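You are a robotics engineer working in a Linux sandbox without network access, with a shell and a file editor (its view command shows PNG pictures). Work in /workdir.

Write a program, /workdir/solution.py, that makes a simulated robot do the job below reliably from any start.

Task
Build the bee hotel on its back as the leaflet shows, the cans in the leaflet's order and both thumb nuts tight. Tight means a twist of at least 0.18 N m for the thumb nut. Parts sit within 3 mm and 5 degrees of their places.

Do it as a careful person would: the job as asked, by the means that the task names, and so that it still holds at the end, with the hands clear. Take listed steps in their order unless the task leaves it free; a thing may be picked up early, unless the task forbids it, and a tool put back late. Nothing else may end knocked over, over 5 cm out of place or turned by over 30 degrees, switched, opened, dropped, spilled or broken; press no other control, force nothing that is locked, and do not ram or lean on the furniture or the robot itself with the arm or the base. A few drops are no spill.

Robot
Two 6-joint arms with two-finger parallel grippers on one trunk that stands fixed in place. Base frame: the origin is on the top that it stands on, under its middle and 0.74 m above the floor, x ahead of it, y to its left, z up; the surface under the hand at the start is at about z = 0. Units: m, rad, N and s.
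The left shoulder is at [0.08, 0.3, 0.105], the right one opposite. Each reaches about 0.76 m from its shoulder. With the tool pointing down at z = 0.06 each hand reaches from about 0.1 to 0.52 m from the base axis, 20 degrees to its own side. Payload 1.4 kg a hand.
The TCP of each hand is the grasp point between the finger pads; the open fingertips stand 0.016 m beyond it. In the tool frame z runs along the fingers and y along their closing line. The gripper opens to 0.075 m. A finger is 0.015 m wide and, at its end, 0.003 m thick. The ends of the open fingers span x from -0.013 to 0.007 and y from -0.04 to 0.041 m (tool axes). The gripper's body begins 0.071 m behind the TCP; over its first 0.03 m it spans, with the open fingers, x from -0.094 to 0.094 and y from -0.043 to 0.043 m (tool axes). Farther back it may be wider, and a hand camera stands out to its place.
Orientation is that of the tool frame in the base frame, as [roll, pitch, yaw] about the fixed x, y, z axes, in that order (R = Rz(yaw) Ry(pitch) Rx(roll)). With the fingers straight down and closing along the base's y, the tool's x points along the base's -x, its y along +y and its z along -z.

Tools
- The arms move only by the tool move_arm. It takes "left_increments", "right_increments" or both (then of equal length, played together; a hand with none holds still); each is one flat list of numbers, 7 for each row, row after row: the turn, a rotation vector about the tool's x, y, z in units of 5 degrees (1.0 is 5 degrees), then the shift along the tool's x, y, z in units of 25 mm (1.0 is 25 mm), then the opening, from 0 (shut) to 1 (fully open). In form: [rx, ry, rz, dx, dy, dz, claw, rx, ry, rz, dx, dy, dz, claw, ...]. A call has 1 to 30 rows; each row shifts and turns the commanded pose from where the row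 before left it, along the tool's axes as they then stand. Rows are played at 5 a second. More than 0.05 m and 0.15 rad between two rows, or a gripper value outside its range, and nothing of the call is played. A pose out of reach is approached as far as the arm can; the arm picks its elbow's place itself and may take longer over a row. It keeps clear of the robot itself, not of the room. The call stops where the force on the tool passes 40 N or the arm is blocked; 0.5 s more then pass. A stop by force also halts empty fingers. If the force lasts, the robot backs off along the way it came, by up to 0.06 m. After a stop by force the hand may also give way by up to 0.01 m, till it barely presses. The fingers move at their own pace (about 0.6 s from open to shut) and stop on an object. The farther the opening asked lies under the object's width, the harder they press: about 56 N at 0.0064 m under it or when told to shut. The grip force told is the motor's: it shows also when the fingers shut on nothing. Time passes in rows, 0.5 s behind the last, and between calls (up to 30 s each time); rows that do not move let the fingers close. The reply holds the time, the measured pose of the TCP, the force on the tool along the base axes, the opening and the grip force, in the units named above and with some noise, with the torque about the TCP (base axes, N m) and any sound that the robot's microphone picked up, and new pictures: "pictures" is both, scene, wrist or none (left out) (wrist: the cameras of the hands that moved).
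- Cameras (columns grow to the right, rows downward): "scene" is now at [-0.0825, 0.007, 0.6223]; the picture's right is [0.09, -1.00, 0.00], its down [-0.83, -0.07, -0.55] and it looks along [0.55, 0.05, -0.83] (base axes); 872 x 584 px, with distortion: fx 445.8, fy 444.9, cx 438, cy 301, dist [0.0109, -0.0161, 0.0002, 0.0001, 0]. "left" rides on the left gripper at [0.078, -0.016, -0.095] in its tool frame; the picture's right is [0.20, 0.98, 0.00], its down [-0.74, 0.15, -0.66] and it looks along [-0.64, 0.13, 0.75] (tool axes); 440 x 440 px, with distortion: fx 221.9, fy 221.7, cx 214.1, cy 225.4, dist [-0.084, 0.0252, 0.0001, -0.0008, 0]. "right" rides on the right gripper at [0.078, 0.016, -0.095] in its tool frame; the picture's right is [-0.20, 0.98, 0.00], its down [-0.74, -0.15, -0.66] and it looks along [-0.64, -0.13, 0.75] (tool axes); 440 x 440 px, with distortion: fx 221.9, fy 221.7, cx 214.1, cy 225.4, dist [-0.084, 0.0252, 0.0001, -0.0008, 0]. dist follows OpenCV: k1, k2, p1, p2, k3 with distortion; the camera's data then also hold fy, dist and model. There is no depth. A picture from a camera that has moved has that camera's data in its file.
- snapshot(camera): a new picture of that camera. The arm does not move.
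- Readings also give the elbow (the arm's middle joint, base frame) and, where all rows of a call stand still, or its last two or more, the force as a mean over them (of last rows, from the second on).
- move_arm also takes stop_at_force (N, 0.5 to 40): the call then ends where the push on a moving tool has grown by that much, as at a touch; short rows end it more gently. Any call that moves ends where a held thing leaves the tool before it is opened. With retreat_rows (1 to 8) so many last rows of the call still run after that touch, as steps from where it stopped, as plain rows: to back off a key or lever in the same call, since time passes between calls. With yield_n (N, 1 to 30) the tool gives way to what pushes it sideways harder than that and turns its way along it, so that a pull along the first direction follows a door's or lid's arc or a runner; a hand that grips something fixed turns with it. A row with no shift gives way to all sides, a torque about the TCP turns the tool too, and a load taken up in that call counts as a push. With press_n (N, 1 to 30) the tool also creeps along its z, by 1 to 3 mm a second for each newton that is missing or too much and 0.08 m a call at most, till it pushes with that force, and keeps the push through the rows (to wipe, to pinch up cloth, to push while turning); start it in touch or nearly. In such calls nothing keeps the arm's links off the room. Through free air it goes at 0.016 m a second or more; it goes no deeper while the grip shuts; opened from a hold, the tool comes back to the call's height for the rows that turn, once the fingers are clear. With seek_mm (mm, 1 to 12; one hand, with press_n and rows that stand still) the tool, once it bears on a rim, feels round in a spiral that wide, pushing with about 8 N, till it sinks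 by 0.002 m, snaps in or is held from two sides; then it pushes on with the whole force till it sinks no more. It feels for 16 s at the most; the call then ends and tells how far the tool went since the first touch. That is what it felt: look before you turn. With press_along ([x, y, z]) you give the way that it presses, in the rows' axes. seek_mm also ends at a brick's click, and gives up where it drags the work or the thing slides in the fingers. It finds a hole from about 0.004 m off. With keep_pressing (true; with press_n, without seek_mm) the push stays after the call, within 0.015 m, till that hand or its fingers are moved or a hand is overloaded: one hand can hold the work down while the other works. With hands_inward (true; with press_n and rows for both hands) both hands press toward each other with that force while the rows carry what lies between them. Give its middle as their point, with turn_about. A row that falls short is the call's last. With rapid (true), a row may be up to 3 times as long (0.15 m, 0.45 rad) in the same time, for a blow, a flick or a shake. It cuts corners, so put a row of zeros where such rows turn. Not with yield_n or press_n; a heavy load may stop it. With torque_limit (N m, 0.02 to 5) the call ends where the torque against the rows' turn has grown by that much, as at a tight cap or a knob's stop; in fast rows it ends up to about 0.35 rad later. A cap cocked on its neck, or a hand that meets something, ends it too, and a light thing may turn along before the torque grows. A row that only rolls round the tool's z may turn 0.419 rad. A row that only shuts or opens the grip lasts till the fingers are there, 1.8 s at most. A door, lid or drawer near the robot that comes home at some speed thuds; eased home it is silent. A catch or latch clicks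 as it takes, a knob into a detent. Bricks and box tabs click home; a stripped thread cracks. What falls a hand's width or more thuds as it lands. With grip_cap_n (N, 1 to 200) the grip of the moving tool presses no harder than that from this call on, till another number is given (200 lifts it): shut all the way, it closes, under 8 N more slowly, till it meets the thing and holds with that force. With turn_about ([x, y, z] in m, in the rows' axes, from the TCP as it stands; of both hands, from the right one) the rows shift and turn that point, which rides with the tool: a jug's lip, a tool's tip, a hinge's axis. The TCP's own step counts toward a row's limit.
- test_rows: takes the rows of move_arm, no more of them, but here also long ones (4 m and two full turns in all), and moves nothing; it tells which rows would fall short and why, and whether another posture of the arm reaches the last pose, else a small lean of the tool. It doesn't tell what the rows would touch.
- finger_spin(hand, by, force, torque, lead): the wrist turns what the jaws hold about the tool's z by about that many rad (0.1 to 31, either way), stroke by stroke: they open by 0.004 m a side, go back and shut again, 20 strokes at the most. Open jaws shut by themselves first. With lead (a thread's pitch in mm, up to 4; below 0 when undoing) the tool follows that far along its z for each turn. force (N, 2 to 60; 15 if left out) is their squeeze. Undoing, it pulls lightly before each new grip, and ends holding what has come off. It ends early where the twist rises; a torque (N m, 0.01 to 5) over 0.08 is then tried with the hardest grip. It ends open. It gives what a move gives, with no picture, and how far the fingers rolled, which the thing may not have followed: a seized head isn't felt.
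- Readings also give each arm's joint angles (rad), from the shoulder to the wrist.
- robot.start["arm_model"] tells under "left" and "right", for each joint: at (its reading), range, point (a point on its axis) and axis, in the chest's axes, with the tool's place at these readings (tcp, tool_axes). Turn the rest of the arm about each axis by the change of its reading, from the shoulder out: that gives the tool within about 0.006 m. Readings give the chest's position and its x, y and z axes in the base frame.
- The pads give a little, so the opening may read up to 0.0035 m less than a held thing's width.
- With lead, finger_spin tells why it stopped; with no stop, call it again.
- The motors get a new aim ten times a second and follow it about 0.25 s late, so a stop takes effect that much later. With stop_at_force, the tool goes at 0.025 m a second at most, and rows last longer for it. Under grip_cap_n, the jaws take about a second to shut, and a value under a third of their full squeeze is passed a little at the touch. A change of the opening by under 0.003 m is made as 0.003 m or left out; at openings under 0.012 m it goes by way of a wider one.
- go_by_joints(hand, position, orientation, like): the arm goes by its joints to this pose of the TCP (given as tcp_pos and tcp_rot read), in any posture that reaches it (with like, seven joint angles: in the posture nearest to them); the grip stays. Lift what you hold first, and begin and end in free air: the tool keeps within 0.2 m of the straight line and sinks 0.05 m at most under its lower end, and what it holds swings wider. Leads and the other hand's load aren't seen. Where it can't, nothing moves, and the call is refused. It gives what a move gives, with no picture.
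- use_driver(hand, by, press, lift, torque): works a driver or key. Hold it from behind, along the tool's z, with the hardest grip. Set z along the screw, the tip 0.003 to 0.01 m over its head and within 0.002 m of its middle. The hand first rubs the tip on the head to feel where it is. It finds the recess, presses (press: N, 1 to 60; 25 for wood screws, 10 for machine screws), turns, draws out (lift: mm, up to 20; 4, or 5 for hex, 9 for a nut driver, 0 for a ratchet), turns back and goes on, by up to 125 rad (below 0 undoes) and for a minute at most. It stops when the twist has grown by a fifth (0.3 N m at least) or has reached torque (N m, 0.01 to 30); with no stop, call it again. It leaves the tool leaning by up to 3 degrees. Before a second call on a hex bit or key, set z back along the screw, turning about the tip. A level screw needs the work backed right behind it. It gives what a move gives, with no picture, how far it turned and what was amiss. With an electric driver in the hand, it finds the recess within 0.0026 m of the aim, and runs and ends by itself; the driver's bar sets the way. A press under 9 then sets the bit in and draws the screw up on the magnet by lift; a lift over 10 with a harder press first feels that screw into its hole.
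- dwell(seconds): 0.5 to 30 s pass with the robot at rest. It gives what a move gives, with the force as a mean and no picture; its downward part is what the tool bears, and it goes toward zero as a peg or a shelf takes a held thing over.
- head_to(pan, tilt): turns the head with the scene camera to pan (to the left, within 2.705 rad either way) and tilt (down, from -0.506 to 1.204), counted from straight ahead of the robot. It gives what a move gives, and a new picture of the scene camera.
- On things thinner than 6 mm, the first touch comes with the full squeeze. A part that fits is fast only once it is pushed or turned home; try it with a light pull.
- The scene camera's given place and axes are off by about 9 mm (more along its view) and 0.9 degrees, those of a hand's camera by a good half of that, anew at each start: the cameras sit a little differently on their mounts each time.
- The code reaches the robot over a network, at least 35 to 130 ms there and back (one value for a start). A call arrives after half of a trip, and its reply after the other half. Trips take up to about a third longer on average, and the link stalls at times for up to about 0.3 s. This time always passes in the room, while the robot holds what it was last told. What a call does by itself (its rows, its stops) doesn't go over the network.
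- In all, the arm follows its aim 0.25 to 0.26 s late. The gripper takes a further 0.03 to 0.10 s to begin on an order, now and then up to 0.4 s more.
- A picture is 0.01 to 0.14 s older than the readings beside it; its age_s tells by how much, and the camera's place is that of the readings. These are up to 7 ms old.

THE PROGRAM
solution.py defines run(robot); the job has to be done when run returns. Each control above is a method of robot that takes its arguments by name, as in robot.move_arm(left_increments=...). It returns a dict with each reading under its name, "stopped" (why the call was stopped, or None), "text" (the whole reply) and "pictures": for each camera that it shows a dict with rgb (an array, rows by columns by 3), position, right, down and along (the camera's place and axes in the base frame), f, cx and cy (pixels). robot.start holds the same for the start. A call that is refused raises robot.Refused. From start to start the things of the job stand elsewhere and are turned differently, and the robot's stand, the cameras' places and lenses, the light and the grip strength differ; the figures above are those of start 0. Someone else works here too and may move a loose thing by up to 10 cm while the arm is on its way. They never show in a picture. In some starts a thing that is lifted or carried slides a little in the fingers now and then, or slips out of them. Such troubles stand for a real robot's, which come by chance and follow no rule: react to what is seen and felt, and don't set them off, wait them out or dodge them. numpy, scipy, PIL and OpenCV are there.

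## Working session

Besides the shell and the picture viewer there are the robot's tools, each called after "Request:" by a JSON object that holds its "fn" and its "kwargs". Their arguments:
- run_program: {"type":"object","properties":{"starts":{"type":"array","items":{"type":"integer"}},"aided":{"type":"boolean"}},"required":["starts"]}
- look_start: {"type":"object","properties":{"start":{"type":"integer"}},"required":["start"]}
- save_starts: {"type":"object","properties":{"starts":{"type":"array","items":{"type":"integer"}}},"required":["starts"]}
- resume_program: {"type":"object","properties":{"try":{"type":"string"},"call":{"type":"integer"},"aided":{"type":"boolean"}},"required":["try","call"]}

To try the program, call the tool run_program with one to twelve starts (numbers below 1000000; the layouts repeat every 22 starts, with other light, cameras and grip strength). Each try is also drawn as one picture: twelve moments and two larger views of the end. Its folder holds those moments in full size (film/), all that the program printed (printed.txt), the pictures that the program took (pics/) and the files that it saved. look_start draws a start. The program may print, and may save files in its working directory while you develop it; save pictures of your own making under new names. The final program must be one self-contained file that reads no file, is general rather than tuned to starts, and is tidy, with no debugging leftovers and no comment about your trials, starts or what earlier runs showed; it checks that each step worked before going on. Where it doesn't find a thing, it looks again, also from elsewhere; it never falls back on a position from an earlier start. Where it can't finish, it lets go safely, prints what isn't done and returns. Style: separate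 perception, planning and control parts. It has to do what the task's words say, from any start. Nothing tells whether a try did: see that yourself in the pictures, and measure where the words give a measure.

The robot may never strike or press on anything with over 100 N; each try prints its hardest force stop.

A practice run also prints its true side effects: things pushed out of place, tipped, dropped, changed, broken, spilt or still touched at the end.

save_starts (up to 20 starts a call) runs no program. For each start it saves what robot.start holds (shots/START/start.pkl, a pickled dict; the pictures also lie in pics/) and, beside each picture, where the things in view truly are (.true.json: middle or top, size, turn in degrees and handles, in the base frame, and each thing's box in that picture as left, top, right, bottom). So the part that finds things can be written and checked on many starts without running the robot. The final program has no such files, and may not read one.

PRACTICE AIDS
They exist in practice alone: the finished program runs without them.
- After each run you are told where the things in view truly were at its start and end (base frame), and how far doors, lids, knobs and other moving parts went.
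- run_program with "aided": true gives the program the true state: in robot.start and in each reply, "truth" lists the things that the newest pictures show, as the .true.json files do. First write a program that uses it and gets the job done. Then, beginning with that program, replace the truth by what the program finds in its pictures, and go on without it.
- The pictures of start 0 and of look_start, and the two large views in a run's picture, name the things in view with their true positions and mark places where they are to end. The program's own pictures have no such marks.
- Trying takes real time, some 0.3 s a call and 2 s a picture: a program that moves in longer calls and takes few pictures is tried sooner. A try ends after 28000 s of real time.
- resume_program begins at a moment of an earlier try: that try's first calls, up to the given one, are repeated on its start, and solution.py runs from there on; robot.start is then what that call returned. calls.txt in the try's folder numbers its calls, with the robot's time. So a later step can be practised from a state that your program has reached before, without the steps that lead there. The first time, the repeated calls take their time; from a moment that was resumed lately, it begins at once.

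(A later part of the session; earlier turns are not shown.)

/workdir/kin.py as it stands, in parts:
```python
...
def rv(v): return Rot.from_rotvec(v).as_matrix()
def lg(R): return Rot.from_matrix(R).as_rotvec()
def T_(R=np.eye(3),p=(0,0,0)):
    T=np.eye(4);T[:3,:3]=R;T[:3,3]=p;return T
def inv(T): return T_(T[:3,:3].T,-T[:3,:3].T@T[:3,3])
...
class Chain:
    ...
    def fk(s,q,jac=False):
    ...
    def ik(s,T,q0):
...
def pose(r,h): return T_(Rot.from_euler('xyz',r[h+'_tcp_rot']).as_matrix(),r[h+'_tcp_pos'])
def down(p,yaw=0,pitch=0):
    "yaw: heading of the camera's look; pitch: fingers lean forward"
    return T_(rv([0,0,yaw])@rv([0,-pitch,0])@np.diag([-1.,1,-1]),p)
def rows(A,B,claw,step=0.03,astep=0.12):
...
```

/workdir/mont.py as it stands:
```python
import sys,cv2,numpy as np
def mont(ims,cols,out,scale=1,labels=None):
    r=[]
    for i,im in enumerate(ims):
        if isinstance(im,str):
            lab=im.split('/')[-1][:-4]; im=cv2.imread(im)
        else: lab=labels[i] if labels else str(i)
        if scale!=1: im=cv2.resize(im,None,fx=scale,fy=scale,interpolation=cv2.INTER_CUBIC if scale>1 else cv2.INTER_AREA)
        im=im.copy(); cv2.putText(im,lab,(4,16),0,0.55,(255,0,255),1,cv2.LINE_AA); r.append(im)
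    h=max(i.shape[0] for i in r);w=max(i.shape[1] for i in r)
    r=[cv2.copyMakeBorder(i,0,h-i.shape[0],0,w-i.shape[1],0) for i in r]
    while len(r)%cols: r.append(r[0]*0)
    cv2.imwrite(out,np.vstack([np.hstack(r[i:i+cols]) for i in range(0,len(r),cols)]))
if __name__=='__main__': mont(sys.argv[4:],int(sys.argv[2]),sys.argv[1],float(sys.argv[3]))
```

View /workdir/tmp/a.png

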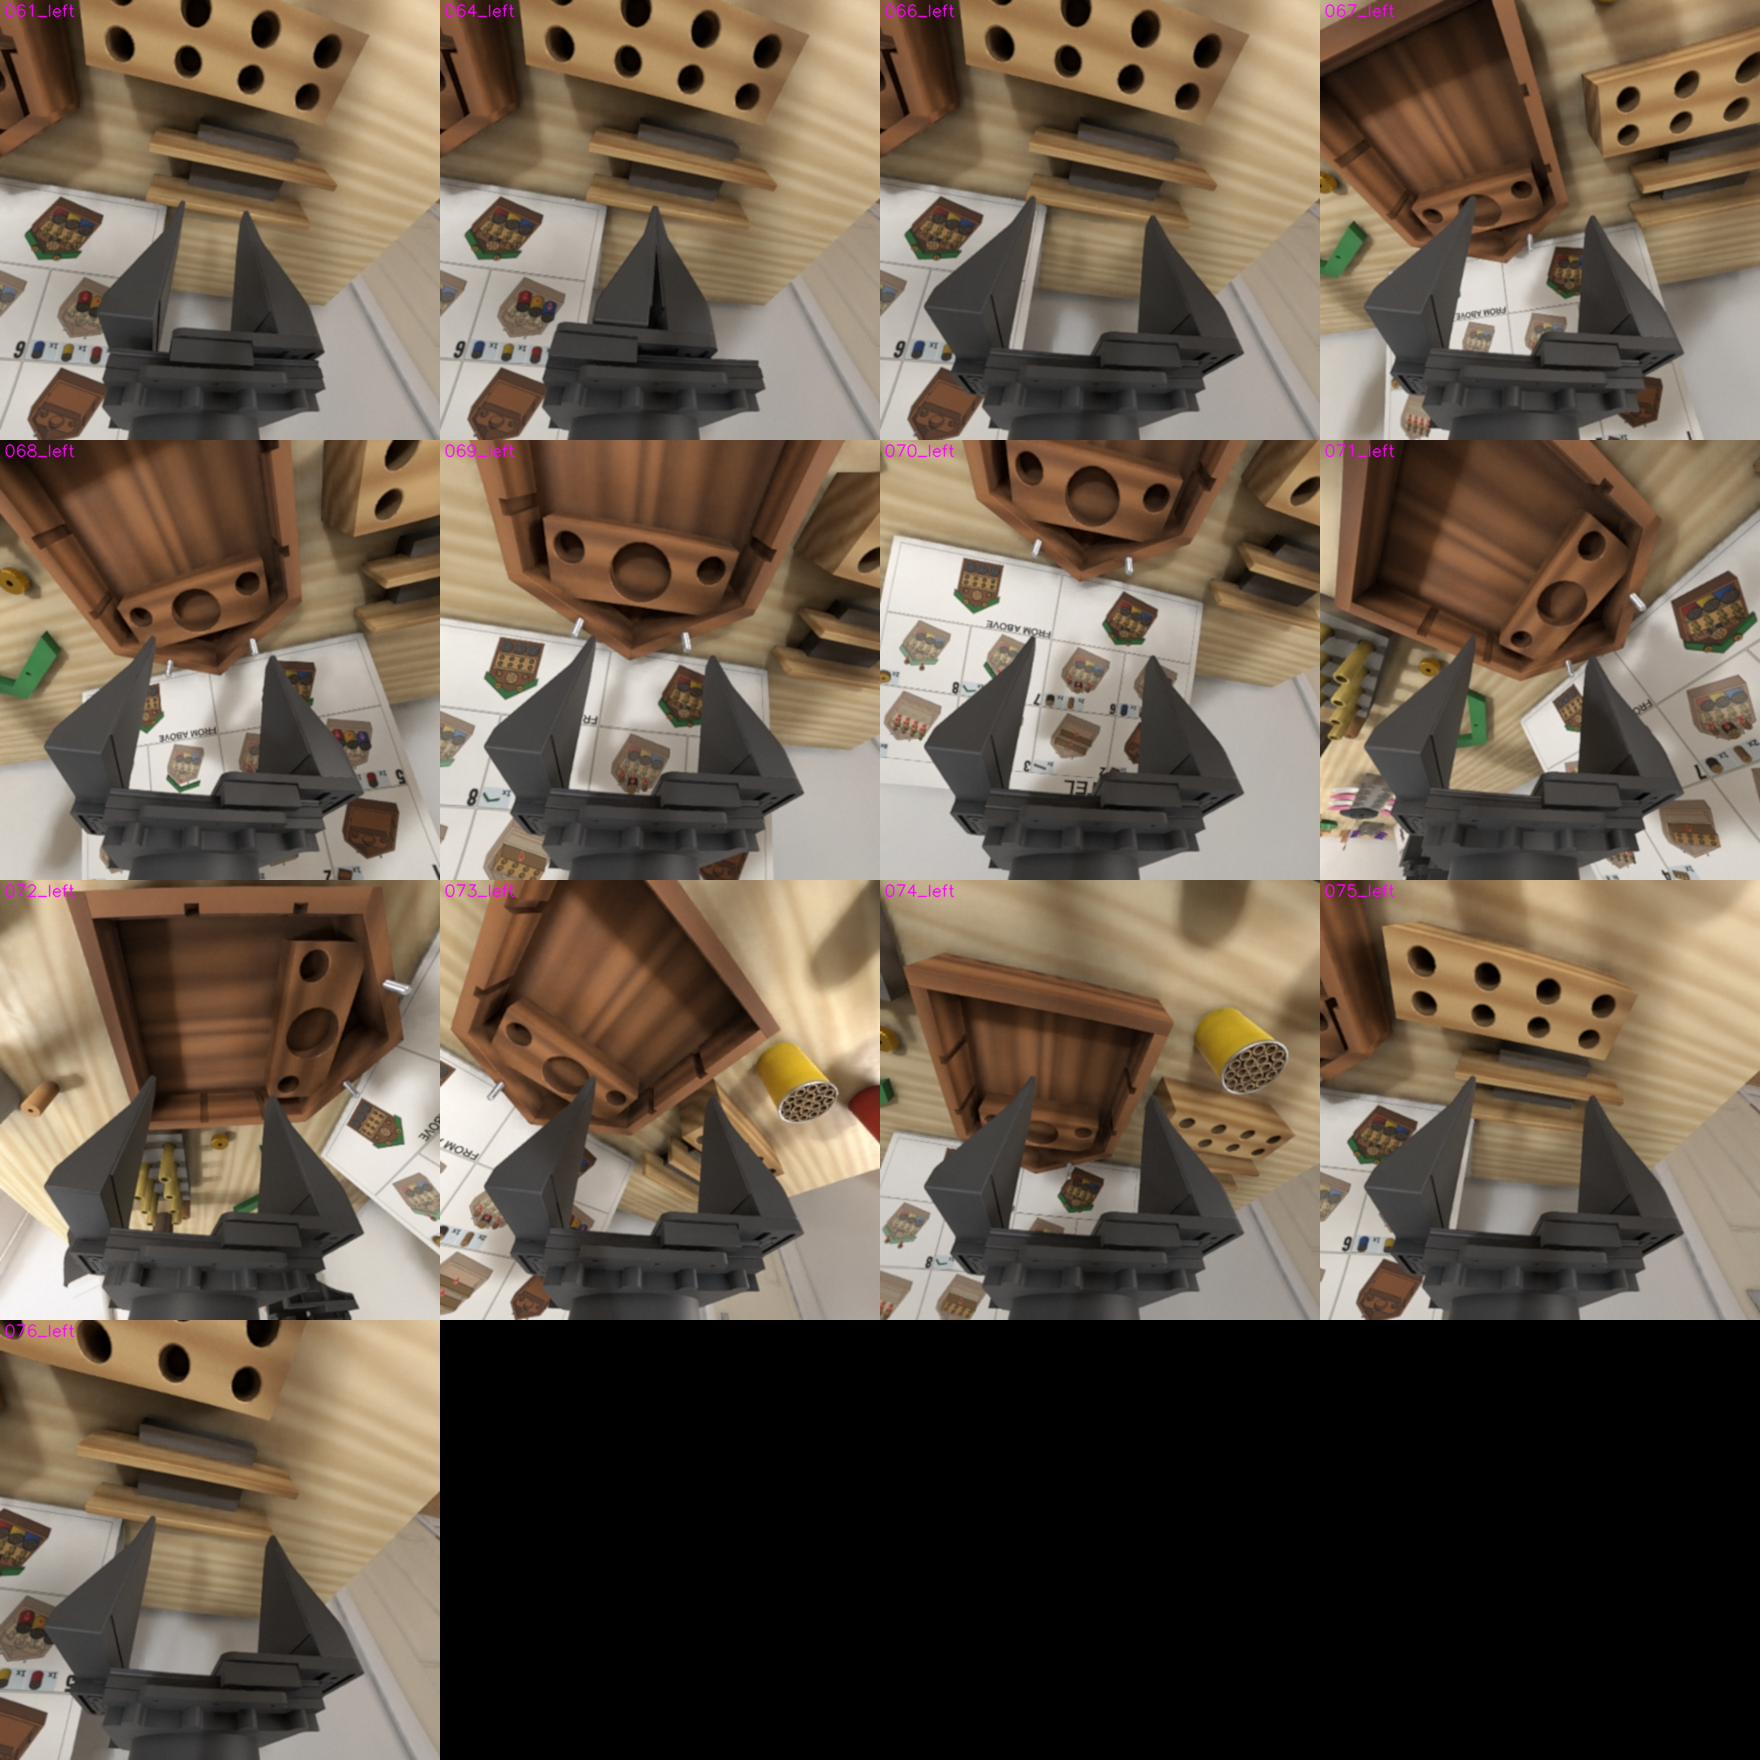

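```bash
cd /workdir; cat > solution.py <<'EOF'
import sys,os,time,pickle
import numpy as np
sys.path.insert(0,'/workdir')
import kin
from kin import pose,down,rows,lg,inv,T_,Rot
def run(robot):
    np.set_printoptions(precision=2,suppress=True,linewidth=200)
    ch=kin.Chain(robot.start,'left')
    log=[robot.start]
    B=down((0.33,0.2,0.13),0,0.17)
    t=time.time()
    r=robot.go_by_joints(hand='left',position=B[:3,3].tolist(),orientation=Rot.from_matrix(B[:3,:3]).as_euler('xyz').tolist())
    print(time.time()-t,r['text'][:400])
    cmd=B
    print(robot.test_rows(left_increments=[0,0,0,0,0,0,1])); print(robot.test_rows(left_increments=[0,0,0,0,0,-12,1]))
    q0,_=ch.ik(B,ch.at)
    def go(qs,tag):
        nonlocal cmd
        rs=[]
        for q in qs:
            B=ch.fk(q); rs+=rows(cmd,B,1); cmd=B
        r=robot.move_arm(left_increments=[float(x) for row in rs for x in row])
        r['qc']=qs; r['tag']=tag; log.append(r)
        return r
    rng=np.random.default_rng(0)
    amp=np.array([1,1,1,1,1,1.])
    for i in range(40): go([q0+np.radians(rng.uniform(-1.5,1.5,6))],'rand')
    for i in range(30):
        qt=q0+np.radians(rng.uniform(-1,1,6)); a=np.radians([0.8,0.8,0.8,1.5,1.5,1.5])
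        go([qt+a*k*(-1)**j for j,k in enumerate([1,0.85,0.7,0.6,0.5,0.4,0.3,0.2])]+[qt],'dith')
    for i in range(30):
        qt=q0+np.radians(rng.uniform(-1,1,6)); a=np.radians([1.5,1.5,1.5,2,2,2])
        go([qt+a,qt+a,qt+a*.6,qt+a*.3,qt+a*.1,qt],'appr')
    for i in range(10): go([qt],'still')
    B=cmd; t=time.time(); c=log[-1]['clock']
    r=robot.go_by_joints(hand='left',position=(B[:3,3]+[0,0,0.005]).tolist(),orientation=Rot.from_matrix(B[:3,:3]).as_euler('xyz').tolist())
    print(time.time()-t,c,B[:3,3]*1e3,r['text'][:200])
    t=time.time(); r=robot.snapshot(camera='left'); print(time.time()-t,r.keys(),r['text'][:200])
    t=time.time(); r=robot.snapshot(camera='scene'); print(time.time()-t,r.keys(),r['text'][:200])
    pickle.dump(log,open('log.pkl','wb'))
EOF
```

```text
(no output)
```

Request:
{"fn": "run_program", "kwargs": {"starts": [0,1,2]}}

```text
start 0: the program ran to its end; ended at 165 s after 116 calls; force stops 0; side effects: none; picture: runs/004_start0/film.png
truly, at the start (base frame, m): bee hotel frame middle [0.332, 0.076, 0.039], turned -87.0 degrees; divider board middle [0.389, 0.34, 0.031], turned -90.0 degrees; divider board middle [0.441, 0.341, 0.031], turned -90.0 degrees; cane block middle [0.31, 0.295, 0.031], turned -90.0 degrees; bamboo cane middle [0.191, -0.091, 0.042], turned -89.0 degrees; bamboo cane middle [0.233, -0.09, 0.042], turned -89.0 degrees; bamboo cane middle [0.192, -0.135, 0.042], turned -89.0 degrees; bamboo cane middle [0.234, -0.134, 0.042], turned -89.0 degrees; bamboo cane middle [0.193, -0.179, 0.042], turned -89.0 degrees; bamboo cane middle [0.235, -0.178, 0.042], turned -89.0 degrees; bamboo cane middle [0.194, -0.223, 0.042], turned -89.0 degrees; bamboo cane middle [0.236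, -0.222, 0.042], turned -89.0 degrees; nesting can middle [0.069, 0.152, 0.036], turned -130.0 degrees; nesting can middle [0.213, 0.244, 0.036], turned -119.0 degrees; nesting can middle [0.14, 0.389, 0.036], turned -132.0 degrees; drilled log middle [0.19, -0.369, 0.027], turned -117.0 degrees
truly, at the end (base frame, m): bee hotel frame middle [0.332, 0.076, 0.039], turned -87.0 degrees; divider board middle [0.389, 0.34, 0.031], turned -90.0 degrees; divider board middle [0.441, 0.341, 0.031], turned -90.0 degrees; cane block middle [0.31, 0.295, 0.031], turned -90.0 degrees; bamboo cane middle [0.191, -0.091, 0.042], turned -89.0 degrees; bamboo cane middle [0.233, -0.09, 0.042], turned -89.0 degrees; bamboo cane middle [0.192, -0.135, 0.042], turned -89.0 degrees; bamboo cane middle [0.234, -0.134, 0.042], turned -89.0 degrees; bamboo cane middle [0.193, -0.179, 0.042], turned -89.0 degrees; bamboo cane middle [0.235, -0.178, 0.042], turned -89.0 degrees; bamboo cane middle [0.194, -0.223, 0.042], turned -89.0 degrees; bamboo cane middle [0.236, -0.222, 0.042], turned -89.0 degrees; nesting can middle [0.069, 0.152, 0.036], turned -130.0 degrees; nesting can middle [0.213, 0.244, 0.036], turned -119.0 degrees; drilled log middle [0.19, -0.369, 0.027], turned -117.0 degrees; drilled cork middle [0.244, -0.28, 0.023], turned 86.0 degrees
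0.5392410755157471 clock: 1.1
left_tcp_pos: [0.3321, 0.1998, 0.1293]
left_tcp_rot: [-3.136, 0.161, 3.14]
left_contact_force: [0.9, -0.5, 1.3]
left_torque: [-0.02, 0.04, -0.03]
left_gripper_width: 0.075
left_gripper_force: 0.0
left_joint angles: [0.332, 0.084, 0.0, 1.705, 1.199, 1.618, 0.325]
left_elbow: [0.0999, 0.2858, 0.3678]
right_tcp_pos: [0.3964, -0.2949, 0.127]
right_tcp_rot: [3.133, -0.011, 3.142]
right_conta
{'stopped': None, 'text': 'every row is in reach', 'every row is in reach': '', 'pictures': {}}
{'stopped': None, 'text': 'left hand would fall short: row 1 (row 1: joint 4 at its end (1 is at the shoulder); short by 0.216 m and 0.0 rad; no clear posture reaches the last pose from here)', 'left hand would fall short': 'row 1 (row 1: joint 4 at its end (1 is at the shoulder); short by 0.216 m and 0.0 rad; no clear posture reaches the last pose from here)', 'pictures': {}}
0.4023776054382324 164.6 [329.7  200.16 128.26] clock: 165.3
left_tcp_pos: [0.3285, 0.2004, 0.1273]
left_tcp_rot: [3.116, 0.161, 3.122]
left_contact_force: [-0.2, -0.7, -0.8]
left_torque: [0.02, -0.02, 0.02]
left_gripper_width: 0.075
left_gripper_f
0.7740135192871094 dict_keys(['stopped', 'text', 'taken', 'pictures']) taken
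0.831214189529419 dict_keys(['stopped', 'text', 'taken', 'pictures']) taken

start 1: the program ran to its end; ended at 170 s after 116 calls; force stops 0; side effects: none; picture: runs/004_start1/film.png
truly, at the start (base frame, m): bee hotel frame middle [0.384, 0.003, 0.039], turned -90.0 degrees; divider board middle [0.439, 0.261, 0.031], turned -77.0 degrees; divider board middle [0.49, 0.272, 0.031], turned -77.0 degrees; cane block middle [0.337, 0.219, 0.031], turned 111.0 degrees; bamboo cane middle [0.303, -0.155, 0.042], turned -96.0 degrees; bamboo cane middle [0.345, -0.159, 0.042], turned -96.0 degrees; bamboo cane middle [0.299, -0.199, 0.042], turned -96.0 degrees; bamboo cane middle [0.34, -0.203, 0.042], turned -96.0 degrees; bamboo cane middle [0.294, -0.242, 0.042], turned -96.0 degrees; bamboo cane middle [0.336, -0.247, 0.042], turned -96.0 degrees; bamboo cane middle [0.29, -0.286, 0.042], turned -96.0 degrees; bamboo cane middle [0.332, -0.29, 0.042], turned -96.0 degrees; nesting can middle [0.167, 0.122, 0.036], turned -86.0 degrees; nesting can middle [0.27, 0.385, 0.036], turned 106.0 degrees; nesting can middle [0.076, 0.139, 0.036], turned -121.0 degrees; drilled log middle [0.307, -0.418, 0.027], turned -72.0 degrees
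truly, at the end (base frame, m): bee hotel frame middle [0.384, 0.003, 0.039], turned -90.0 degrees; divider board middle [0.439, 0.261, 0.031], turned -77.0 degrees; divider board middle [0.49, 0.272, 0.031], turned -77.0 degrees; cane block middle [0.337, 0.219, 0.031], turned 111.0 degrees; bamboo cane middle [0.303, -0.155, 0.042], turned -96.0 degrees; bamboo cane middle [0.345, -0.159, 0.042], turned -96.0 degrees; bamboo cane middle [0.299, -0.199, 0.042], turned -96.0 degrees; bamboo cane middle [0.34, -0.203, 0.042], turned -96.0 degrees; bamboo cane middle [0.294, -0.242, 0.042], turned -96.0 degrees; bamboo cane middle [0.336, -0.247, 0.042], turned -96.0 degrees; bamboo cane middle [0.29, -0.286, 0.042], turned -96.0 degrees; bamboo cane middle [0.332, -0.29, 0.042], turned -96.0 degrees; nesting can middle [0.167, 0.122, 0.036], turned -86.0 degrees; nesting can middle [0.27, 0.385, 0.036], turned 106.0 degrees; nesting can middle [0.076, 0.139, 0.036], turned -121.0 degrees; drilled log middle [0.307, -0.418, 0.027], turned -72.0 degrees
0.5411098003387451 clock: 1.1
left_tcp_pos: [0.3315, 0.2002, 0.1304]
left_tcp_rot: [-3.135, 0.16, -3.138]
left_contact_force: [2.1, 0.0, 0.7]
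left_torque: [-0.03, 0.01, 0.02]
left_gripper_width: 0.0751
left_gripper_force: 0.1
left_joint angles: [0.33, 0.082, 0.0, 1.702, 1.204, 1.616, 0.328]
left_elbow: [0.099, 0.2868, 0.368]
right_tcp_pos: [0.3968, -0.296, 0.1242]
right_tcp_rot: [3.136, -0.016, 3.14]
right_contact_f
{'stopped': None, 'text': 'every row is in reach', 'every row is in reach': '', 'pictures': {}}
{'stopped': None, 'text': 'left hand would fall short: row 1 (row 1: joint 4 at its end (1 is at the shoulder); short by 0.216 m and 0.0 rad; no clear posture reaches the last pose from here)', 'left hand would fall short': 'row 1 (row 1: joint 4 at its end (1 is at the shoulder); short by 0.216 m and 0.0 rad; no clear posture reaches the last pose from here)', 'pictures': {}}
0.39899611473083496 169.3 [329.7  200.16 128.26] clock: 170.2
left_tcp_pos: [0.3285, 0.2003, 0.1273]
left_tcp_rot: [3.115, 0.159, 3.124]
left_contact_force: [-0.6, -1.4, -0.4]
left_torque: [-0.01, -0.02, 0.06]
left_gripper_width: 0.0751
left_gripper
0.6275384426116943 dict_keys(['stopped', 'text', 'taken', 'pictures']) taken
1.108039140701294 dict_keys(['stopped', 'text', 'taken', 'pictures']) taken

start 2: the program ran to its end; ended at 173 s after 116 calls; force stops 0; side effects: none; picture: runs/004_start2/film.png
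truly, at the start (base frame, m): bee hotel frame middle [0.366, 0.11, 0.039], turned -94.0 degrees; divider board middle [0.436, 0.325, 0.031], turned -91.0 degrees; divider board middle [0.488, 0.324, 0.031], turned -91.0 degrees; cane block middle [0.368, 0.334, 0.031], turned -91.0 degrees; bamboo cane middle [0.323, -0.045, 0.042], turned -108.0 degrees; bamboo cane middle [0.363, -0.058, 0.042], turned -108.0 degrees; bamboo cane middle [0.31, -0.087, 0.042], turned -108.0 degrees; bamboo cane middle [0.35, -0.099, 0.042], turned -108.0 degrees; bamboo cane middle [0.296, -0.129, 0.042], turned -108.0 degrees; bamboo cane middle [0.336, -0.141, 0.042], turned -108.0 degrees; bamboo cane middle [0.283, -0.171, 0.042], turned -108.0 degrees; bamboo cane middle [0.323, -0.183, 0.042], turned -108.0 degrees; nesting can middle [0.241, 0.351, 0.036], turned -135.0 degrees; nesting can middle [0.372, 0.497, 0.036], turned 53.0 degrees; nesting can middle [0.214, 0.524, 0.036], turned 158.0 degrees; drilled log middle [0.389, -0.308, 0.027], turned 128.0 degrees
truly, at the end (base frame, m): bee hotel frame middle [0.366, 0.11, 0.039], turned -94.0 degrees; divider board middle [0.436, 0.325, 0.031], turned -91.0 degrees; divider board middle [0.488, 0.324, 0.031], turned -91.0 degrees; cane block middle [0.368, 0.334, 0.031], turned -91.0 degrees; bamboo cane middle [0.323, -0.045, 0.042], turned -108.0 degrees; bamboo cane middle [0.363, -0.058, 0.042], turned -108.0 degrees; bamboo cane middle [0.31, -0.087, 0.042], turned -108.0 degrees; bamboo cane middle [0.35, -0.099, 0.042], turned -108.0 degrees; bamboo cane middle [0.296, -0.129, 0.042], turned -108.0 degrees; bamboo cane middle [0.336, -0.141, 0.042], turned -108.0 degrees; bamboo cane middle [0.283, -0.171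, 0.042], turned -108.0 degrees; bamboo cane middle [0.323, -0.183, 0.042], turned -108.0 degrees; nesting can middle [0.241, 0.351, 0.036], turned -135.0 degrees; nesting can middle [0.372, 0.497, 0.036], turned 53.0 degrees; drilled log middle [0.389, -0.308, 0.027], turned 128.0 degrees; drilled cork middle [0.139, 0.058, 0.023], turned -55.0 degrees
0.529977560043335 clock: 1.1
left_tcp_pos: [0.3318, 0.1989, 0.1296]
left_tcp_rot: [-3.128, 0.159, 3.14]
left_contact_force: [1.1, -0.4, 0.3]
left_torque: [-0.04, 0.04, 0.01]
left_gripper_width: 0.0749
left_gripper_force: 0.1
left_joint angles: [0.33, 0.082, 0.0, 1.705, 1.197, 1.609, 0.325]
left_elbow: [0.1, 0.2859, 0.3681]
right_tcp_pos: [0.3934, -0.2954, 0.1281]
right_tcp_rot: [3.134, -0.023, 3.138]
right_contact_
{'stopped': None, 'text': 'every row is in reach', 'every row is in reach': '', 'pictures': {}}
{'stopped': None, 'text': 'left hand would fall short: row 1 (row 1: joint 4 at its end (1 is at the shoulder); short by 0.216 m and 0.0 rad; no clear posture reaches the last pose from here)', 'left hand would fall short': 'row 1 (row 1: joint 4 at its end (1 is at the shoulder); short by 0.216 m and 0.0 rad; no clear posture reaches the last pose from here)', 'pictures': {}}
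0.45562744140625 172.1 [329.7  200.16 128.26] clock: 173.0
left_tcp_pos: [0.3287, 0.1999, 0.1274]
left_tcp_rot: [3.117, 0.166, 3.124]
left_contact_force: [-0.2, 0.3, -0.6]
left_torque: [0.0, -0.02, 0.02]
left_gripper_width: 0.0749
left_gripper_fo
0.46097397804260254 dict_keys(['stopped', 'text', 'taken', 'pictures']) taken
0.888472318649292 dict_keys(['stopped', 'text', 'taken', 'pictures']) taken
```

```bash
cd /workdir; cat > an1.py <<'EOF'
import pickle,numpy as np,kin
from kin import *
np.set_printoptions(precision=2,suppress=True,linewidth=200)
for s in (0,1,2):
    L=pickle.load(open(f'runs/004_start{s}/log.pkl','rb'))
    ch=Chain(L[0],'left')
    Q=np.array([ch.ik(pose(r,'left'),r['qc'][-1])[0] for r in L[1:]])
    Qr=np.array([np.array(r['left_joint angles'])[J] for r in L[1:]])
    C=np.array([r['qc'][-1] for r in L[1:]]); tag=np.array([r['tag'] for r in L[1:]])
    print('start',s,'ik-read',np.degrees((Q-Qr).mean(0)),np.degrees((Q-Qr).std(0)))
    E=np.degrees(Q-C); P=np.array([(pose(r,'left')[:3,3]-ch.fk(r['qc'][-1])[:3,3])*1e3 for r in L[1:]])
    for t in ('rand','dith','appr','still'):
        print(t,'mean',E[tag==t].mean(0),'std',E[tag==t].std(0),'pos',P[tag==t].mean(0),P[tag==t].std(0))
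    if s==0:
        D=np.degrees(C[1:40]-Q[:39]); M=np.degrees(Q[1:40]-Q[:39])
        for j in range(6):
            o=np.argsort(D[:,j]); print('j',j,' '.join('%.1f:%.2f'%(D[k,j],E[1:40][k,j]) for k in o))
EOF
python3 an1.py
```

```text
start 0 ik-read [-0.02 -0.03  0.03 -0.02 -0.01 -0.02] [0.04 0.05 0.06 0.05 0.05 0.05]
rand mean [-0.03  0.15 -0.01  0.07  0.02 -0.04] std [0.3  0.56 0.59 0.4  0.31 0.31] pos [-0.05  0.27 -0.71] [2.43 1.72 3.72]
dith mean [ 0.04  0.12 -0.17  0.14  0.07 -0.03] std [0.13 0.25 0.26 0.16 0.07 0.15] pos [ 0.18 -0.03  0.19] [0.83 0.64 1.43]
appr mean [0.28 0.71 0.37 0.41 0.41 0.31] std [0.12 0.2  0.22 0.18 0.12 0.17] pos [-2.93  0.58 -4.84] [0.76 0.69 0.83]
still mean [0.25 0.74 0.43 0.34 0.42 0.18] std [0.01 0.03 0.05 0.03 0.02 0.03] pos [-2.85  0.84 -5.27] [0.15 0.   0.21]
j 0 -2.2:0.21 -2.1:0.28 -2.0:0.19 -1.6:0.44 -1.5:0.20 -1.5:0.62 -1.4:0.24 -1.4:0.22 -1.3:0.22 -1.2:0.31 -1.2:0.08 -1.1:0.49 -0.9:0.21 -0.6:0.28 -0.5:0.33 -0.3:0.25 -0.0:-0.03 0.1:-0.01 0.1:0.01 0.1:0.09 0.2:-0.24 0.3:-0.13 0.3:-0.17 0.4:-0.30 0.4:-0.13 0.5:-0.36 0.5:-0.33 0.7:-0.29 0.9:-0.25 1.0:-0.43 1.1:-0.19 1.2:-0.22 1.5:-0.68 1.6:-0.15 1.7:-0.39 1.7:-0.10 1.9:-0.41 1.9:-0.14 2.6:-0.48
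j 1 -2.0:0.96 -1.9:0.90 -1.6:1.16 -1.5:0.59 -1.5:0.92 -1.3:0.76 -1.3:1.03 -1.2:0.44 -1.0:0.43 -1.0:0.77 -1.0:0.78 -0.8:0.79 -0.8:0.66 -0.7:0.61 -0.4:0.30 -0.3:0.39 -0.3:0.19 -0.3:0.27 -0.1:0.05 0.0:-0.12 0.1:-0.07 0.1:-0.06 0.2:-0.21 0.3:-0.14 0.3:-0.24 0.3:-0.22 0.4:-0.22 0.4:-0.29 0.5:-0.45 0.5:-0.37 0.6:-0.32 0.6:-0.45 0.7:-0.41 0.8:-0.50 1.1:-0.47 1.4:-0.79 1.5:-0.32 1.6:-0.64 2.0:-0.61
j 2 -2.3:0.79 -2.1:0.97 -2.1:0.84 -2.0:0.85 -1.9:1.25 -1.6:0.73 -1.5:0.69 -1.3:0.10 -1.2:0.25 -1.1:0.45 -1.0:0.71 -1.0:0.49 -0.9:0.85 -0.7:0.45 -0.4:0.14 -0.3:0.13 -0.3:0.34 -0.1:0.04 0.2:-0.22 0.4:-0.31 0.4:-0.52 0.5:-0.47 0.5:-0.72 0.6:-0.54 0.6:-0.33 0.7:-0.61 0.8:-0.98 0.9:-0.63 1.3:-0.46 1.3:-0.27 1.4:-0.06 1.5:-0.69 1.6:-0.66 1.7:-0.33 1.7:-0.32 1.8:-0.59 1.9:-0.87 2.2:-0.24 2.2:-0.65
j 3 -2.0:0.33 -1.9:0.53 -1.9:0.76 -1.8:0.18 -1.7:0.50 -1.4:0.65 -1.4:0.29 -1.0:0.26 -0.9:0.49 -0.8:0.48 -0.8:0.64 -0.8:0.49 -0.7:0.27 -0.6:0.33 -0.5:0.04 -0.3:0.35 -0.2:0.13 -0.2:0.29 -0.0:0.09 -0.0:0.20 0.0:0.10 0.1:0.03 0.1:-0.02 0.1:-0.09 0.2:-0.24 0.4:-0.46 0.4:-0.21 0.4:-0.35 0.6:-0.47 1.0:-0.84 1.0:-0.48 1.2:0.13 1.3:-0.22 1.4:-0.18 1.7:-0.47 1.8:-0.42 1.9:-0.17 2.0:-0.48 2.2:-0.58
j 4 -1.8:0.36 -1.8:0.52 -1.5:0.22 -1.2:0.38 -1.2:0.38 -1.2:0.11 -1.1:0.29 -1.1:0.38 -0.9:0.37 -0.8:0.50 -0.8:0.16 -0.6:0.13 -0.5:0.29 -0.3:0.28 -0.3:0.23 -0.3:0.40 -0.3:0.13 -0.2:0.12 -0.2:0.14 -0.2:0.13 -0.1:0.28 -0.1:0.15 0.0:0.18 0.0:-0.16 0.1:-0.06 0.3:-0.29 0.3:-0.31 0.4:-0.23 0.6:-0.20 0.6:-0.35 0.7:-0.38 0.7:-0.25 0.8:-0.22 0.9:-0.28 1.6:-0.16 1.6:-0.65 1.7:-0.32 2.1:-0.49 2.3:-0.34
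j 5 -2.6:0.50 -2.2:0.44 -1.9:0.20 -1.9:0.26 -1.6:0.64 -1.4:-0.18 -1.3:0.31 -1.3:0.19 -1.0:-0.02 -0.8:-0.01 -0.8:0.20 -0.7:0.64 -0.7:0.18 -0.4:0.28 -0.2:0.04 -0.2:0.19 0.0:0.20 0.1:-0.16 0.2:-0.14 0.2:-0.13 0.3:-0.16 0.4:-0.22 0.5:-0.43 0.5:-0.28 0.6:-0.21 0.6:-0.40 0.7:-0.11 0.8:-0.35 1.0:-0.43 1.1:0.03 1.1:-0.38 1.1:-0.15 1.2:-0.14 1.2:-0.21 1.5:-0.40 1.8:-0.28 1.8:-0.10 1.9:-0.65 2.0:0.01
start 1 ik-read [-0.01 -0.05  0.06 -0.02 -0.01 -0.02] [0.04 0.06 0.06 0.06 0.05 0.06]
rand mean [0.05 0.01 0.12 0.02 0.02 0.04] std [0.37 0.59 0.62 0.34 0.33 0.3 ] pos [-0.59 -0.05 -0.62] [2.79 1.88 3.69]
dith mean [ 0.12  0.03 -0.08  0.16  0.07  0.03] std [0.1  0.16 0.25 0.16 0.07 0.12] pos [-0.44 -0.32  0.24] [0.91 0.6  1.21]
appr mean [0.36 0.62 0.36 0.53 0.42 0.35] std [0.14 0.11 0.2  0.21 0.14 0.14] pos [-3.54  0.37 -4.37] [0.76 0.69 1.01]
still mean [0.38 0.73 0.32 0.44 0.36 0.37] std [0.03 0.04 0.05 0.04 0.03 0.04] pos [-3.1  -0.09 -4.73] [0.14 0.05 0.17]
start 2 ik-read [-0.03  0.06 -0.06 -0.   -0.02 -0.03] [0.04 0.05 0.06 0.05 0.05 0.05]
rand mean [-0.03  0.09  0.    0.06  0.03 -0.04] std [0.29 0.55 0.57 0.34 0.31 0.29] pos [-0.1   0.31 -0.47] [2.55 1.79 3.77]
dith mean [ 0.11  0.05 -0.03  0.13  0.07  0.01] std [0.1  0.19 0.21 0.11 0.07 0.06] pos [-0.49 -0.21 -0.13] [0.9  0.46 1.33]
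appr mean [0.38 0.66 0.46 0.48 0.43 0.39] std [0.11 0.11 0.17 0.16 0.11 0.14] pos [-3.76  0.36 -5.03] [0.35 0.5  0.57]
still mean [0.49 0.49 0.61 0.13 0.46 0.57] std [0.01 0.03 0.03 0.03 0.02 0.04] pos [-3.21 -0.45 -4.93] [0.13 0.03 0.13]
```

```bash
cd /workdir; python3 - <<'EOF'
import pickle,numpy as np,kin
from kin import *
np.set_printoptions(precision=2,suppress=True,linewidth=200)
L=pickle.load(open('runs/003_start0/log.pkl','rb'))
ch=Chain(L[0],'left')
keys=set(L[10].keys())
for r in L[-11:]:
    q=np.array(r['left_joint angles'])[J]
    F=ch.fk(q); P=pose(r,'left')
    print((F[:3,3]-P[:3,3])*1e3,np.degrees(lg(F[:3,:3]@P[:3,:3].T)),q,{k:v for k,v in r.items() if k not in keys}, r['pictures'].get('left',{}).get('age_s'))
print(keys)
for h in ('left','right'):
  for s in range(0,22,5):
    d=pickle.load(open(f'shots/{s}/start.pkl','rb')); p=d['pictures'][h]
    C=T_(np.array([p['right'],p['down'],p['along']]).T,p['position'])
    M=inv(pose(d,h))@C
    print(h,s,M[:3,3]*1e3,np.degrees(lg(M[:3,:3])),p['f'],p['fy'],p['cx'],p['cy'],p['dist']*100,d['pictures']['scene']['f'],p['rgb'].shape)
EOF
```

```text
[0.1  0.04 0.04] [ 0.03 -0.03  0.14] [-0.02  0.45  1.25  1.46  1.56 -0.02] {'left_mean force': [-0.45, 0.17, -0.57], 'right_mean force': [0.12, -0.49, -0.39]} 0.12
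[ 0.45 -0.41  0.12] [-0.07 -0.12 -0.02] [0.5  0.32 1.4  1.43 1.57 0.  ] {} 0.122
[ 0.21  0.32 -0.05] [ 0.07 -0.04 -0.02] [0.57 0.56 1.04 1.53 1.57 0.07] {'left hand out of reach, approached as far as the arm can': 'row 3 (row 3: joint 4 at its end (1 is at the shoulder); short by 0.021 m and 0.0 rad)'} 0.108
[0.36 0.27 0.45] [-0.02 -0.07  0.04] [0.48 0.69 0.91 1.53 1.57 0.47] {} 0.116
[0.24 0.   0.06] [-0.02 -0.05  0.05] [0.53 0.52 0.86 1.51 1.71 0.51] {} 0.111
[0.   0.19 0.07] [ 0.03 -0.01 -0.03] [ 0.73  0.54  1.1   1.48  1.58 -0.45] {} 0.122
[ 0.19 -0.14 -0.2 ] [ 0.08  0.11 -0.02] [ 0.9   0.31  1.46  1.37  1.57 -0.88] {} 0.111
[-0.15 -0.02 -0.16] [ 0.08  0.01 -0.03] [0.55 0.14 1.67 1.33 1.57 1.13] {} 0.123
[-0.37 -0.09 -0.27] [ 0.01  0.02 -0.15] [0.69 0.06 1.76 1.32 1.57 0.7 ] {} 0.111
[ 0.49 -0.12  0.06] [ 0.06 -0.01 -0.03] [-0.05  0.21  1.57  1.35  1.58 -0.04] {} 0.111
[ 0.08 -0.36  0.52] [ 0.01 -0.03 -0.03] [-0.14  0.46  1.28  1.39  1.58 -0.14] {} 0.107
{'truth', 'right_gripper_force', 'head pan, tilt', 'right_contact_force', 'chest axes', 'chest position', 'clock', 'stopped', 'text', 'left_tcp_pos', 'left_joint angles', 'right_gripper_width', 'right_joint angles', 'left_torque', 'left_contact_force', 'right_tcp_rot', 'right_torque', 'right_tcp_pos', "left joints allow a turn about the tool's z of", 'pictures', 'cmd', 'right_elbow', 'left_tcp_rot', 'left_gripper_force', 'left_elbow', 'left_gripper_width'}
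left 0 [ 77.68 -15.31 -95.53] [-34.18 -27.88  74.84] 221.9 221.7 214.1 225.4 [-8.4   2.52  0.01 -0.08  0.  ] 445.8 (440, 440, 3)
left 5 [ 78.34 -15.55 -95.3 ] [-34.37 -27.96  74.54] 221.9 221.7 214.1 225.4 [-8.4   2.52  0.01 -0.08  0.  ] 449.2 (440, 440, 3)
left 10 [ 77.9  -15.21 -95.31] [-34.32 -27.97  74.74] 221.9 221.7 214.1 225.4 [-8.4   2.52  0.01 -0.08  0.  ] 472.6 (440, 440, 3)
left 15 [ 77.55 -15.65 -95.11] [-34.37 -27.94  74.73] 221.9 221.7 214.1 225.4 [-8.4   2.52  0.01 -0.08  0.  ] 375.2 (440, 440, 3)
left 20 [ 77.78 -15.48 -95.36] [-34.32 -27.94  74.66] 221.9 221.7 214.1 225.4 [-8.4   2.52  0.01 -0.08  0.  ] 388.7 (440, 440, 3)
right 0 [ 78.05  16.25 -95.71] [-29.35 -36.21  96.92] 221.9 221.7 214.1 225.4 [-8.4   2.52  0.01 -0.08  0.  ] 445.8 (440, 440, 3)
right 5 [ 77.84  16.5  -95.72] [-29.54 -36.29  96.68] 221.9 221.7 214.1 225.4 [-8.4   2.52  0.01 -0.08  0.  ] 449.2 (440, 440, 3)
right 10 [ 77.95  16.3  -95.82] [-29.51 -36.12  96.88] 221.9 221.7 214.1 225.4 [-8.4   2.52  0.01 -0.08  0.  ] 472.6 (440, 440, 3)
right 15 [ 77.4   16.36 -95.58] [-29.6  -36.24  96.78] 221.9 221.7 214.1 225.4 [-8.4   2.52  0.01 -0.08  0.  ] 375.2 (440, 440, 3)
right 20 [ 78.05  16.6  -95.59] [-29.47 -36.28  96.78] 221.9 221.7 214.1 225.4 [-8.4   2.52  0.01 -0.08  0.  ] 388.7 (440, 440, 3)
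```

```bash
cd /workdir; cat > solution.py <<'EOF'
import sys,os,time,pickle
import numpy as np
sys.path.insert(0,'/workdir')
import kin
from kin import pose,down,rows,lg,inv,T_,Rot
def run(robot):
    log=[robot.start]; rng=np.random.default_rng(1)
    fr=[t for t in robot.start['truth'] if 'frame' in t['name']][0]['centre']
    ch={h:kin.Chain(robot.start,h) for h in ('left','right')}
    cmd={h:pose(robot.start,h) for h in ch}; q={h:ch[h].at.copy() for h in ch}
    def go(h,qt,claw=1,pic='wrist'):
        n=int(np.ceil(np.abs(qt-q[h]).max()/0.1))+1; rs=[]
        path=[ch[h].fk(q[h]+(qt-q[h])*(i+1)/n) for i in range(n)]
        if min(P[2,3] for P in path)<0.105 or max(P[0,3] for P in path)>0.47: return None
        for B in path: rs+=rows(cmd[h],B,claw,0.04,0.13); cmd[h]=B
        rs+=[[0]*6+[claw]]*2
        for i in range(0,len(rs),30):
            r=robot.move_arm(**{h+'_increments':[float(x) for row in rs[i:i+30] for x in row]},pictures=pic if i+30>=len(rs) else 'none')
            if r['stopped'] or 'reach' in r['text']: print('!',r['stopped'],[ (k,v) for k,v in r.items() if 'reach' in k])
        r['hand']=h; r['qc']=qt; r['qprev']=q[h]; q[h]=qt; log.append(r); return r
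    for h,sg in (('left',1),('right',-1)):
        for c in (0.75,0.5,0.25,0,1): go(h,q[h],c); go(h,q[h],c)
    park={h:ch[h].ik(down((0.22,sg*0.5,0.16),sg*0.9,0.3),ch[h].at)[0] for h,sg in (('left',1),('right',-1))}
    for h in ch: go(h,park[h],pic='both')
    for h,sg in (('left',1),('right',-1)):
        n=0
        for it in range(3000):
            if n>=60: break
            if n<36: p=np.r_[np.array(fr[:2])+rng.uniform(-0.13,0.13,2),rng.uniform(0.11,0.2)]
            else: p=np.array([rng.uniform(0.15,0.45),sg*rng.uniform(0.05,0.45),rng.uniform(0.11,0.15)])
            az=np.arctan2(p[1]-sg*0.3,p[0]-0.06)
            if np.hypot(p[1]-sg*0.3,p[0]-0.06)<0.2 or p[0]<0.2: continue
            B=T_(kin.rv(np.array([np.sin(az),-np.cos(az),0])*rng.uniform(0,0.4))@kin.rv(np.r_[rng.normal(0,0.08,2),0])@down(p,az+rng.uniform(-1.7,1.7))[:3,:3],p)
            qt,e=ch[h].ik(B,ch[h].at)
            if e>1e-4 or (qt<ch[h].rng[:,0]+0.05).any() or (qt>ch[h].rng[:,1]-0.03).any() or qt[2]<0.35: continue
            if n<36:
                d=inv(B)@np.r_[fr[:2],0.04,1]; d=d[:3]-[0.078,0,-0.095]; d/=np.linalg.norm(d)
                if d@[-0.45,0,0.89]<0.9: continue
            if go(h,qt) is not None: n+=1
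        go(h,park[h],pic='both')
    pickle.dump(log,open('log.pkl','wb'))
EOF
```

```text
(no output)
```

Request:
{"fn": "run_program", "kwargs": {"starts": [0,10,1], "aided": true}}

```text
start 0: the program ran to its end; ended at 512 s after 151 calls; force stops 0; side effects: none; picture: runs/005_start0/film.png
truly, at the start (base frame, m): bee hotel frame middle [0.332, 0.076, 0.039], turned -87.0 degrees; divider board middle [0.389, 0.34, 0.031], turned -90.0 degrees; divider board middle [0.441, 0.341, 0.031], turned -90.0 degrees; cane block middle [0.31, 0.295, 0.031], turned -90.0 degrees; bamboo cane middle [0.191, -0.091, 0.042], turned -89.0 degrees; bamboo cane middle [0.233, -0.09, 0.042], turned -89.0 degrees; bamboo cane middle [0.192, -0.135, 0.042], turned -89.0 degrees; bamboo cane middle [0.234, -0.134, 0.042], turned -89.0 degrees; bamboo cane middle [0.193, -0.179, 0.042], turned -89.0 degrees; bamboo cane middle [0.235, -0.178, 0.042], turned -89.0 degrees; bamboo cane middle [0.194, -0.223, 0.042], turned -89.0 degrees; bamboo cane middle [0.236, -0.222, 0.042], turned -89.0 degrees; nesting can middle [0.069, 0.152, 0.036], turned -130.0 degrees; nesting can middle [0.213, 0.244, 0.036], turned -119.0 degrees; nesting can middle [0.14, 0.389, 0.036], turned -132.0 degrees; drilled log middle [0.19, -0.369, 0.027], turned -117.0 degrees
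truly, at the end (base frame, m): bee hotel frame middle [0.332, 0.076, 0.039], turned -87.0 degrees; divider board middle [0.389, 0.34, 0.031], turned -90.0 degrees; divider board middle [0.441, 0.341, 0.031], turned -90.0 degrees; cane block middle [0.31, 0.295, 0.031], turned -90.0 degrees; bamboo cane middle [0.191, -0.091, 0.042], turned -89.0 degrees; bamboo cane middle [0.233, -0.09, 0.042], turned -89.0 degrees; bamboo cane middle [0.192, -0.135, 0.042], turned -89.0 degrees; bamboo cane middle [0.234, -0.134, 0.042], turned -89.0 degrees; bamboo cane middle [0.193, -0.179, 0.042], turned -89.0 degrees; bamboo cane middle [0.235, -0.178, 0.042], turned -89.0 degrees; bamboo cane middle [0.194, -0.223, 0.042], turned -89.0 degrees; bamboo cane middle [0.236, -0.222, 0.042], turned -89.0 degrees; nesting can middle [0.069, 0.152, 0.036], turned -130.0 degrees; nesting can middle [0.213, 0.244, 0.036], turned -119.0 degrees; nesting can middle [0.14, 0.389, 0.036], turned -132.0 degrees; drilled log middle [0.19, -0.369, 0.027], turned -117.0 degrees

start 10: the program ran to its end; ended at 484 s after 146 calls; force stops 0; side effects: none; picture: runs/005_start10/film.png
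truly, at the start (base frame, m): bee hotel frame middle [0.327, 0.001, 0.039], turned -89.0 degrees; divider board middle [0.446, 0.243, 0.031], turned -90.0 degrees; divider board middle [0.498, 0.243, 0.031], turned -90.0 degrees; cane block middle [0.361, 0.282, 0.031], turned -77.0 degrees; bamboo cane middle [0.259, -0.157, 0.042], turned -95.0 degrees; bamboo cane middle [0.301, -0.161, 0.042], turned -95.0 degrees; bamboo cane middle [0.255, -0.201, 0.042], turned -95.0 degrees; bamboo cane middle [0.297, -0.205, 0.042], turned -95.0 degrees; bamboo cane middle [0.251, -0.245, 0.042], turned -95.0 degrees; bamboo cane middle [0.293, -0.249, 0.042], turned -95.0 degrees; bamboo cane middle [0.247, -0.289, 0.042], turned -95.0 degrees; bamboo cane middle [0.289, -0.293, 0.042], turned -95.0 degrees; nesting can middle [0.255, 0.172, 0.036], turned -76.0 degrees; nesting can middle [0.174, 0.29, 0.036], turned -78.0 degrees; nesting can middle [0.112, 0.14, 0.036], turned 147.0 degrees; drilled cork middle [0.283, -0.359, 0.023], turned -6.0 degrees
truly, at the end (base frame, m): bee hotel frame middle [0.327, 0.001, 0.039], turned -89.0 degrees; divider board middle [0.446, 0.243, 0.031], turned -90.0 degrees; divider board middle [0.498, 0.243, 0.031], turned -90.0 degrees; cane block middle [0.305, 0.283, 0.031], turned -75.0 degrees; bamboo cane middle [0.259, -0.157, 0.042], turned -95.0 degrees; bamboo cane middle [0.301, -0.161, 0.042], turned -95.0 degrees; bamboo cane middle [0.255, -0.201, 0.042], turned -95.0 degrees; bamboo cane middle [0.297, -0.205, 0.042], turned -95.0 degrees; bamboo cane middle [0.251, -0.245, 0.042], turned -95.0 degrees; bamboo cane middle [0.293, -0.249, 0.042], turned -95.0 degrees; bamboo cane middle [0.247, -0.289, 0.042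], turned -95.0 degrees; bamboo cane middle [0.288, -0.292, 0.042], turned -91.0 degrees; nesting can middle [0.255, 0.172, 0.036], turned -76.0 degrees; nesting can middle [0.174, 0.29, 0.036], turned -78.0 degrees; nesting can middle [0.112, 0.14, 0.036], turned 147.0 degrees; drilled log middle [0.149, -0.377, 0.027], turned -175.0 degrees

start 1: the program ran to its end; ended at 533 s after 153 calls; force stops 0; side effects: none; picture: runs/005_start1/film.png
truly, at the start (base frame, m): bee hotel frame middle [0.384, 0.003, 0.039], turned -90.0 degrees; divider board middle [0.439, 0.261, 0.031], turned -77.0 degrees; divider board middle [0.49, 0.272, 0.031], turned -77.0 degrees; cane block middle [0.337, 0.219, 0.031], turned 111.0 degrees; bamboo cane middle [0.303, -0.155, 0.042], turned -96.0 degrees; bamboo cane middle [0.345, -0.159, 0.042], turned -96.0 degrees; bamboo cane middle [0.299, -0.199, 0.042], turned -96.0 degrees; bamboo cane middle [0.34, -0.203, 0.042], turned -96.0 degrees; bamboo cane middle [0.294, -0.242, 0.042], turned -96.0 degrees; bamboo cane middle [0.336, -0.247, 0.042], turned -96.0 degrees; bamboo cane middle [0.29, -0.286, 0.042], turned -96.0 degrees; bamboo cane middle [0.332, -0.29, 0.042], turned -96.0 degrees; nesting can middle [0.167, 0.122, 0.036], turned -86.0 degrees; nesting can middle [0.27, 0.385, 0.036], turned 106.0 degrees; nesting can middle [0.076, 0.139, 0.036], turned -121.0 degrees; drilled log middle [0.307, -0.418, 0.027], turned -72.0 degrees
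truly, at the end (base frame, m): bee hotel frame middle [0.384, 0.003, 0.039], turned -90.0 degrees; divider board middle [0.439, 0.261, 0.031], turned -77.0 degrees; divider board middle [0.49, 0.272, 0.031], turned -77.0 degrees; cane block middle [0.337, 0.219, 0.031], turned 111.0 degrees; bamboo cane middle [0.303, -0.155, 0.042], turned -96.0 degrees; bamboo cane middle [0.345, -0.159, 0.042], turned -96.0 degrees; bamboo cane middle [0.299, -0.199, 0.042], turned -96.0 degrees; bamboo cane middle [0.34, -0.203, 0.042], turned -96.0 degrees; bamboo cane middle [0.294, -0.242, 0.042], turned -96.0 degrees; bamboo cane middle [0.336, -0.247, 0.042], turned -96.0 degrees; bamboo cane middle [0.29, -0.286, 0.042], turned -96.0 degrees; bamboo cane middle [0.332, -0.29, 0.042], turned -96.0 degrees; nesting can middle [0.167, 0.122, 0.036], turned -86.0 degrees; nesting can middle [0.27, 0.385, 0.036], turned 106.0 degrees; nesting can middle [0.076, 0.139, 0.036], turned -121.0 degrees; drilled log middle [0.307, -0.418, 0.027], turned -72.0 degrees
```

```bash
cd /workdir; cat runs/005_start*/printed.txt; ls -la --time-style=full-iso runs/005_start*/log.pkl runs/005_start*/solution.py; f=(runs/005_start0/pics/*_right.png); echo ${#f[@]}; python3 mont.py tmp/a.png 6 0.66 ${f[@]: -30}
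```

```text
-rw-r--r-- 1 agent agent 93162726 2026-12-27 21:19:40.969255781 +0000 runs/005_start0/log.pkl
-rw-r--r-- 1 agent agent     2438 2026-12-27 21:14:39.062398407 +0000 runs/005_start0/solution.py
-rw-r--r-- 1 agent agent 93162475 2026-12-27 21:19:49.129256125 +0000 runs/005_start1/log.pkl
-rw-r--r-- 1 agent agent     2438 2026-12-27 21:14:38.885076650 +0000 runs/005_start1/solution.py
-rw-r--r-- 1 agent agent 93162040 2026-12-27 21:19:27.969255233 +0000 runs/005_start10/log.pkl
-rw-r--r-- 1 agent agent     2438 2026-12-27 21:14:39.149145309 +0000 runs/005_start10/solution.py
73
```

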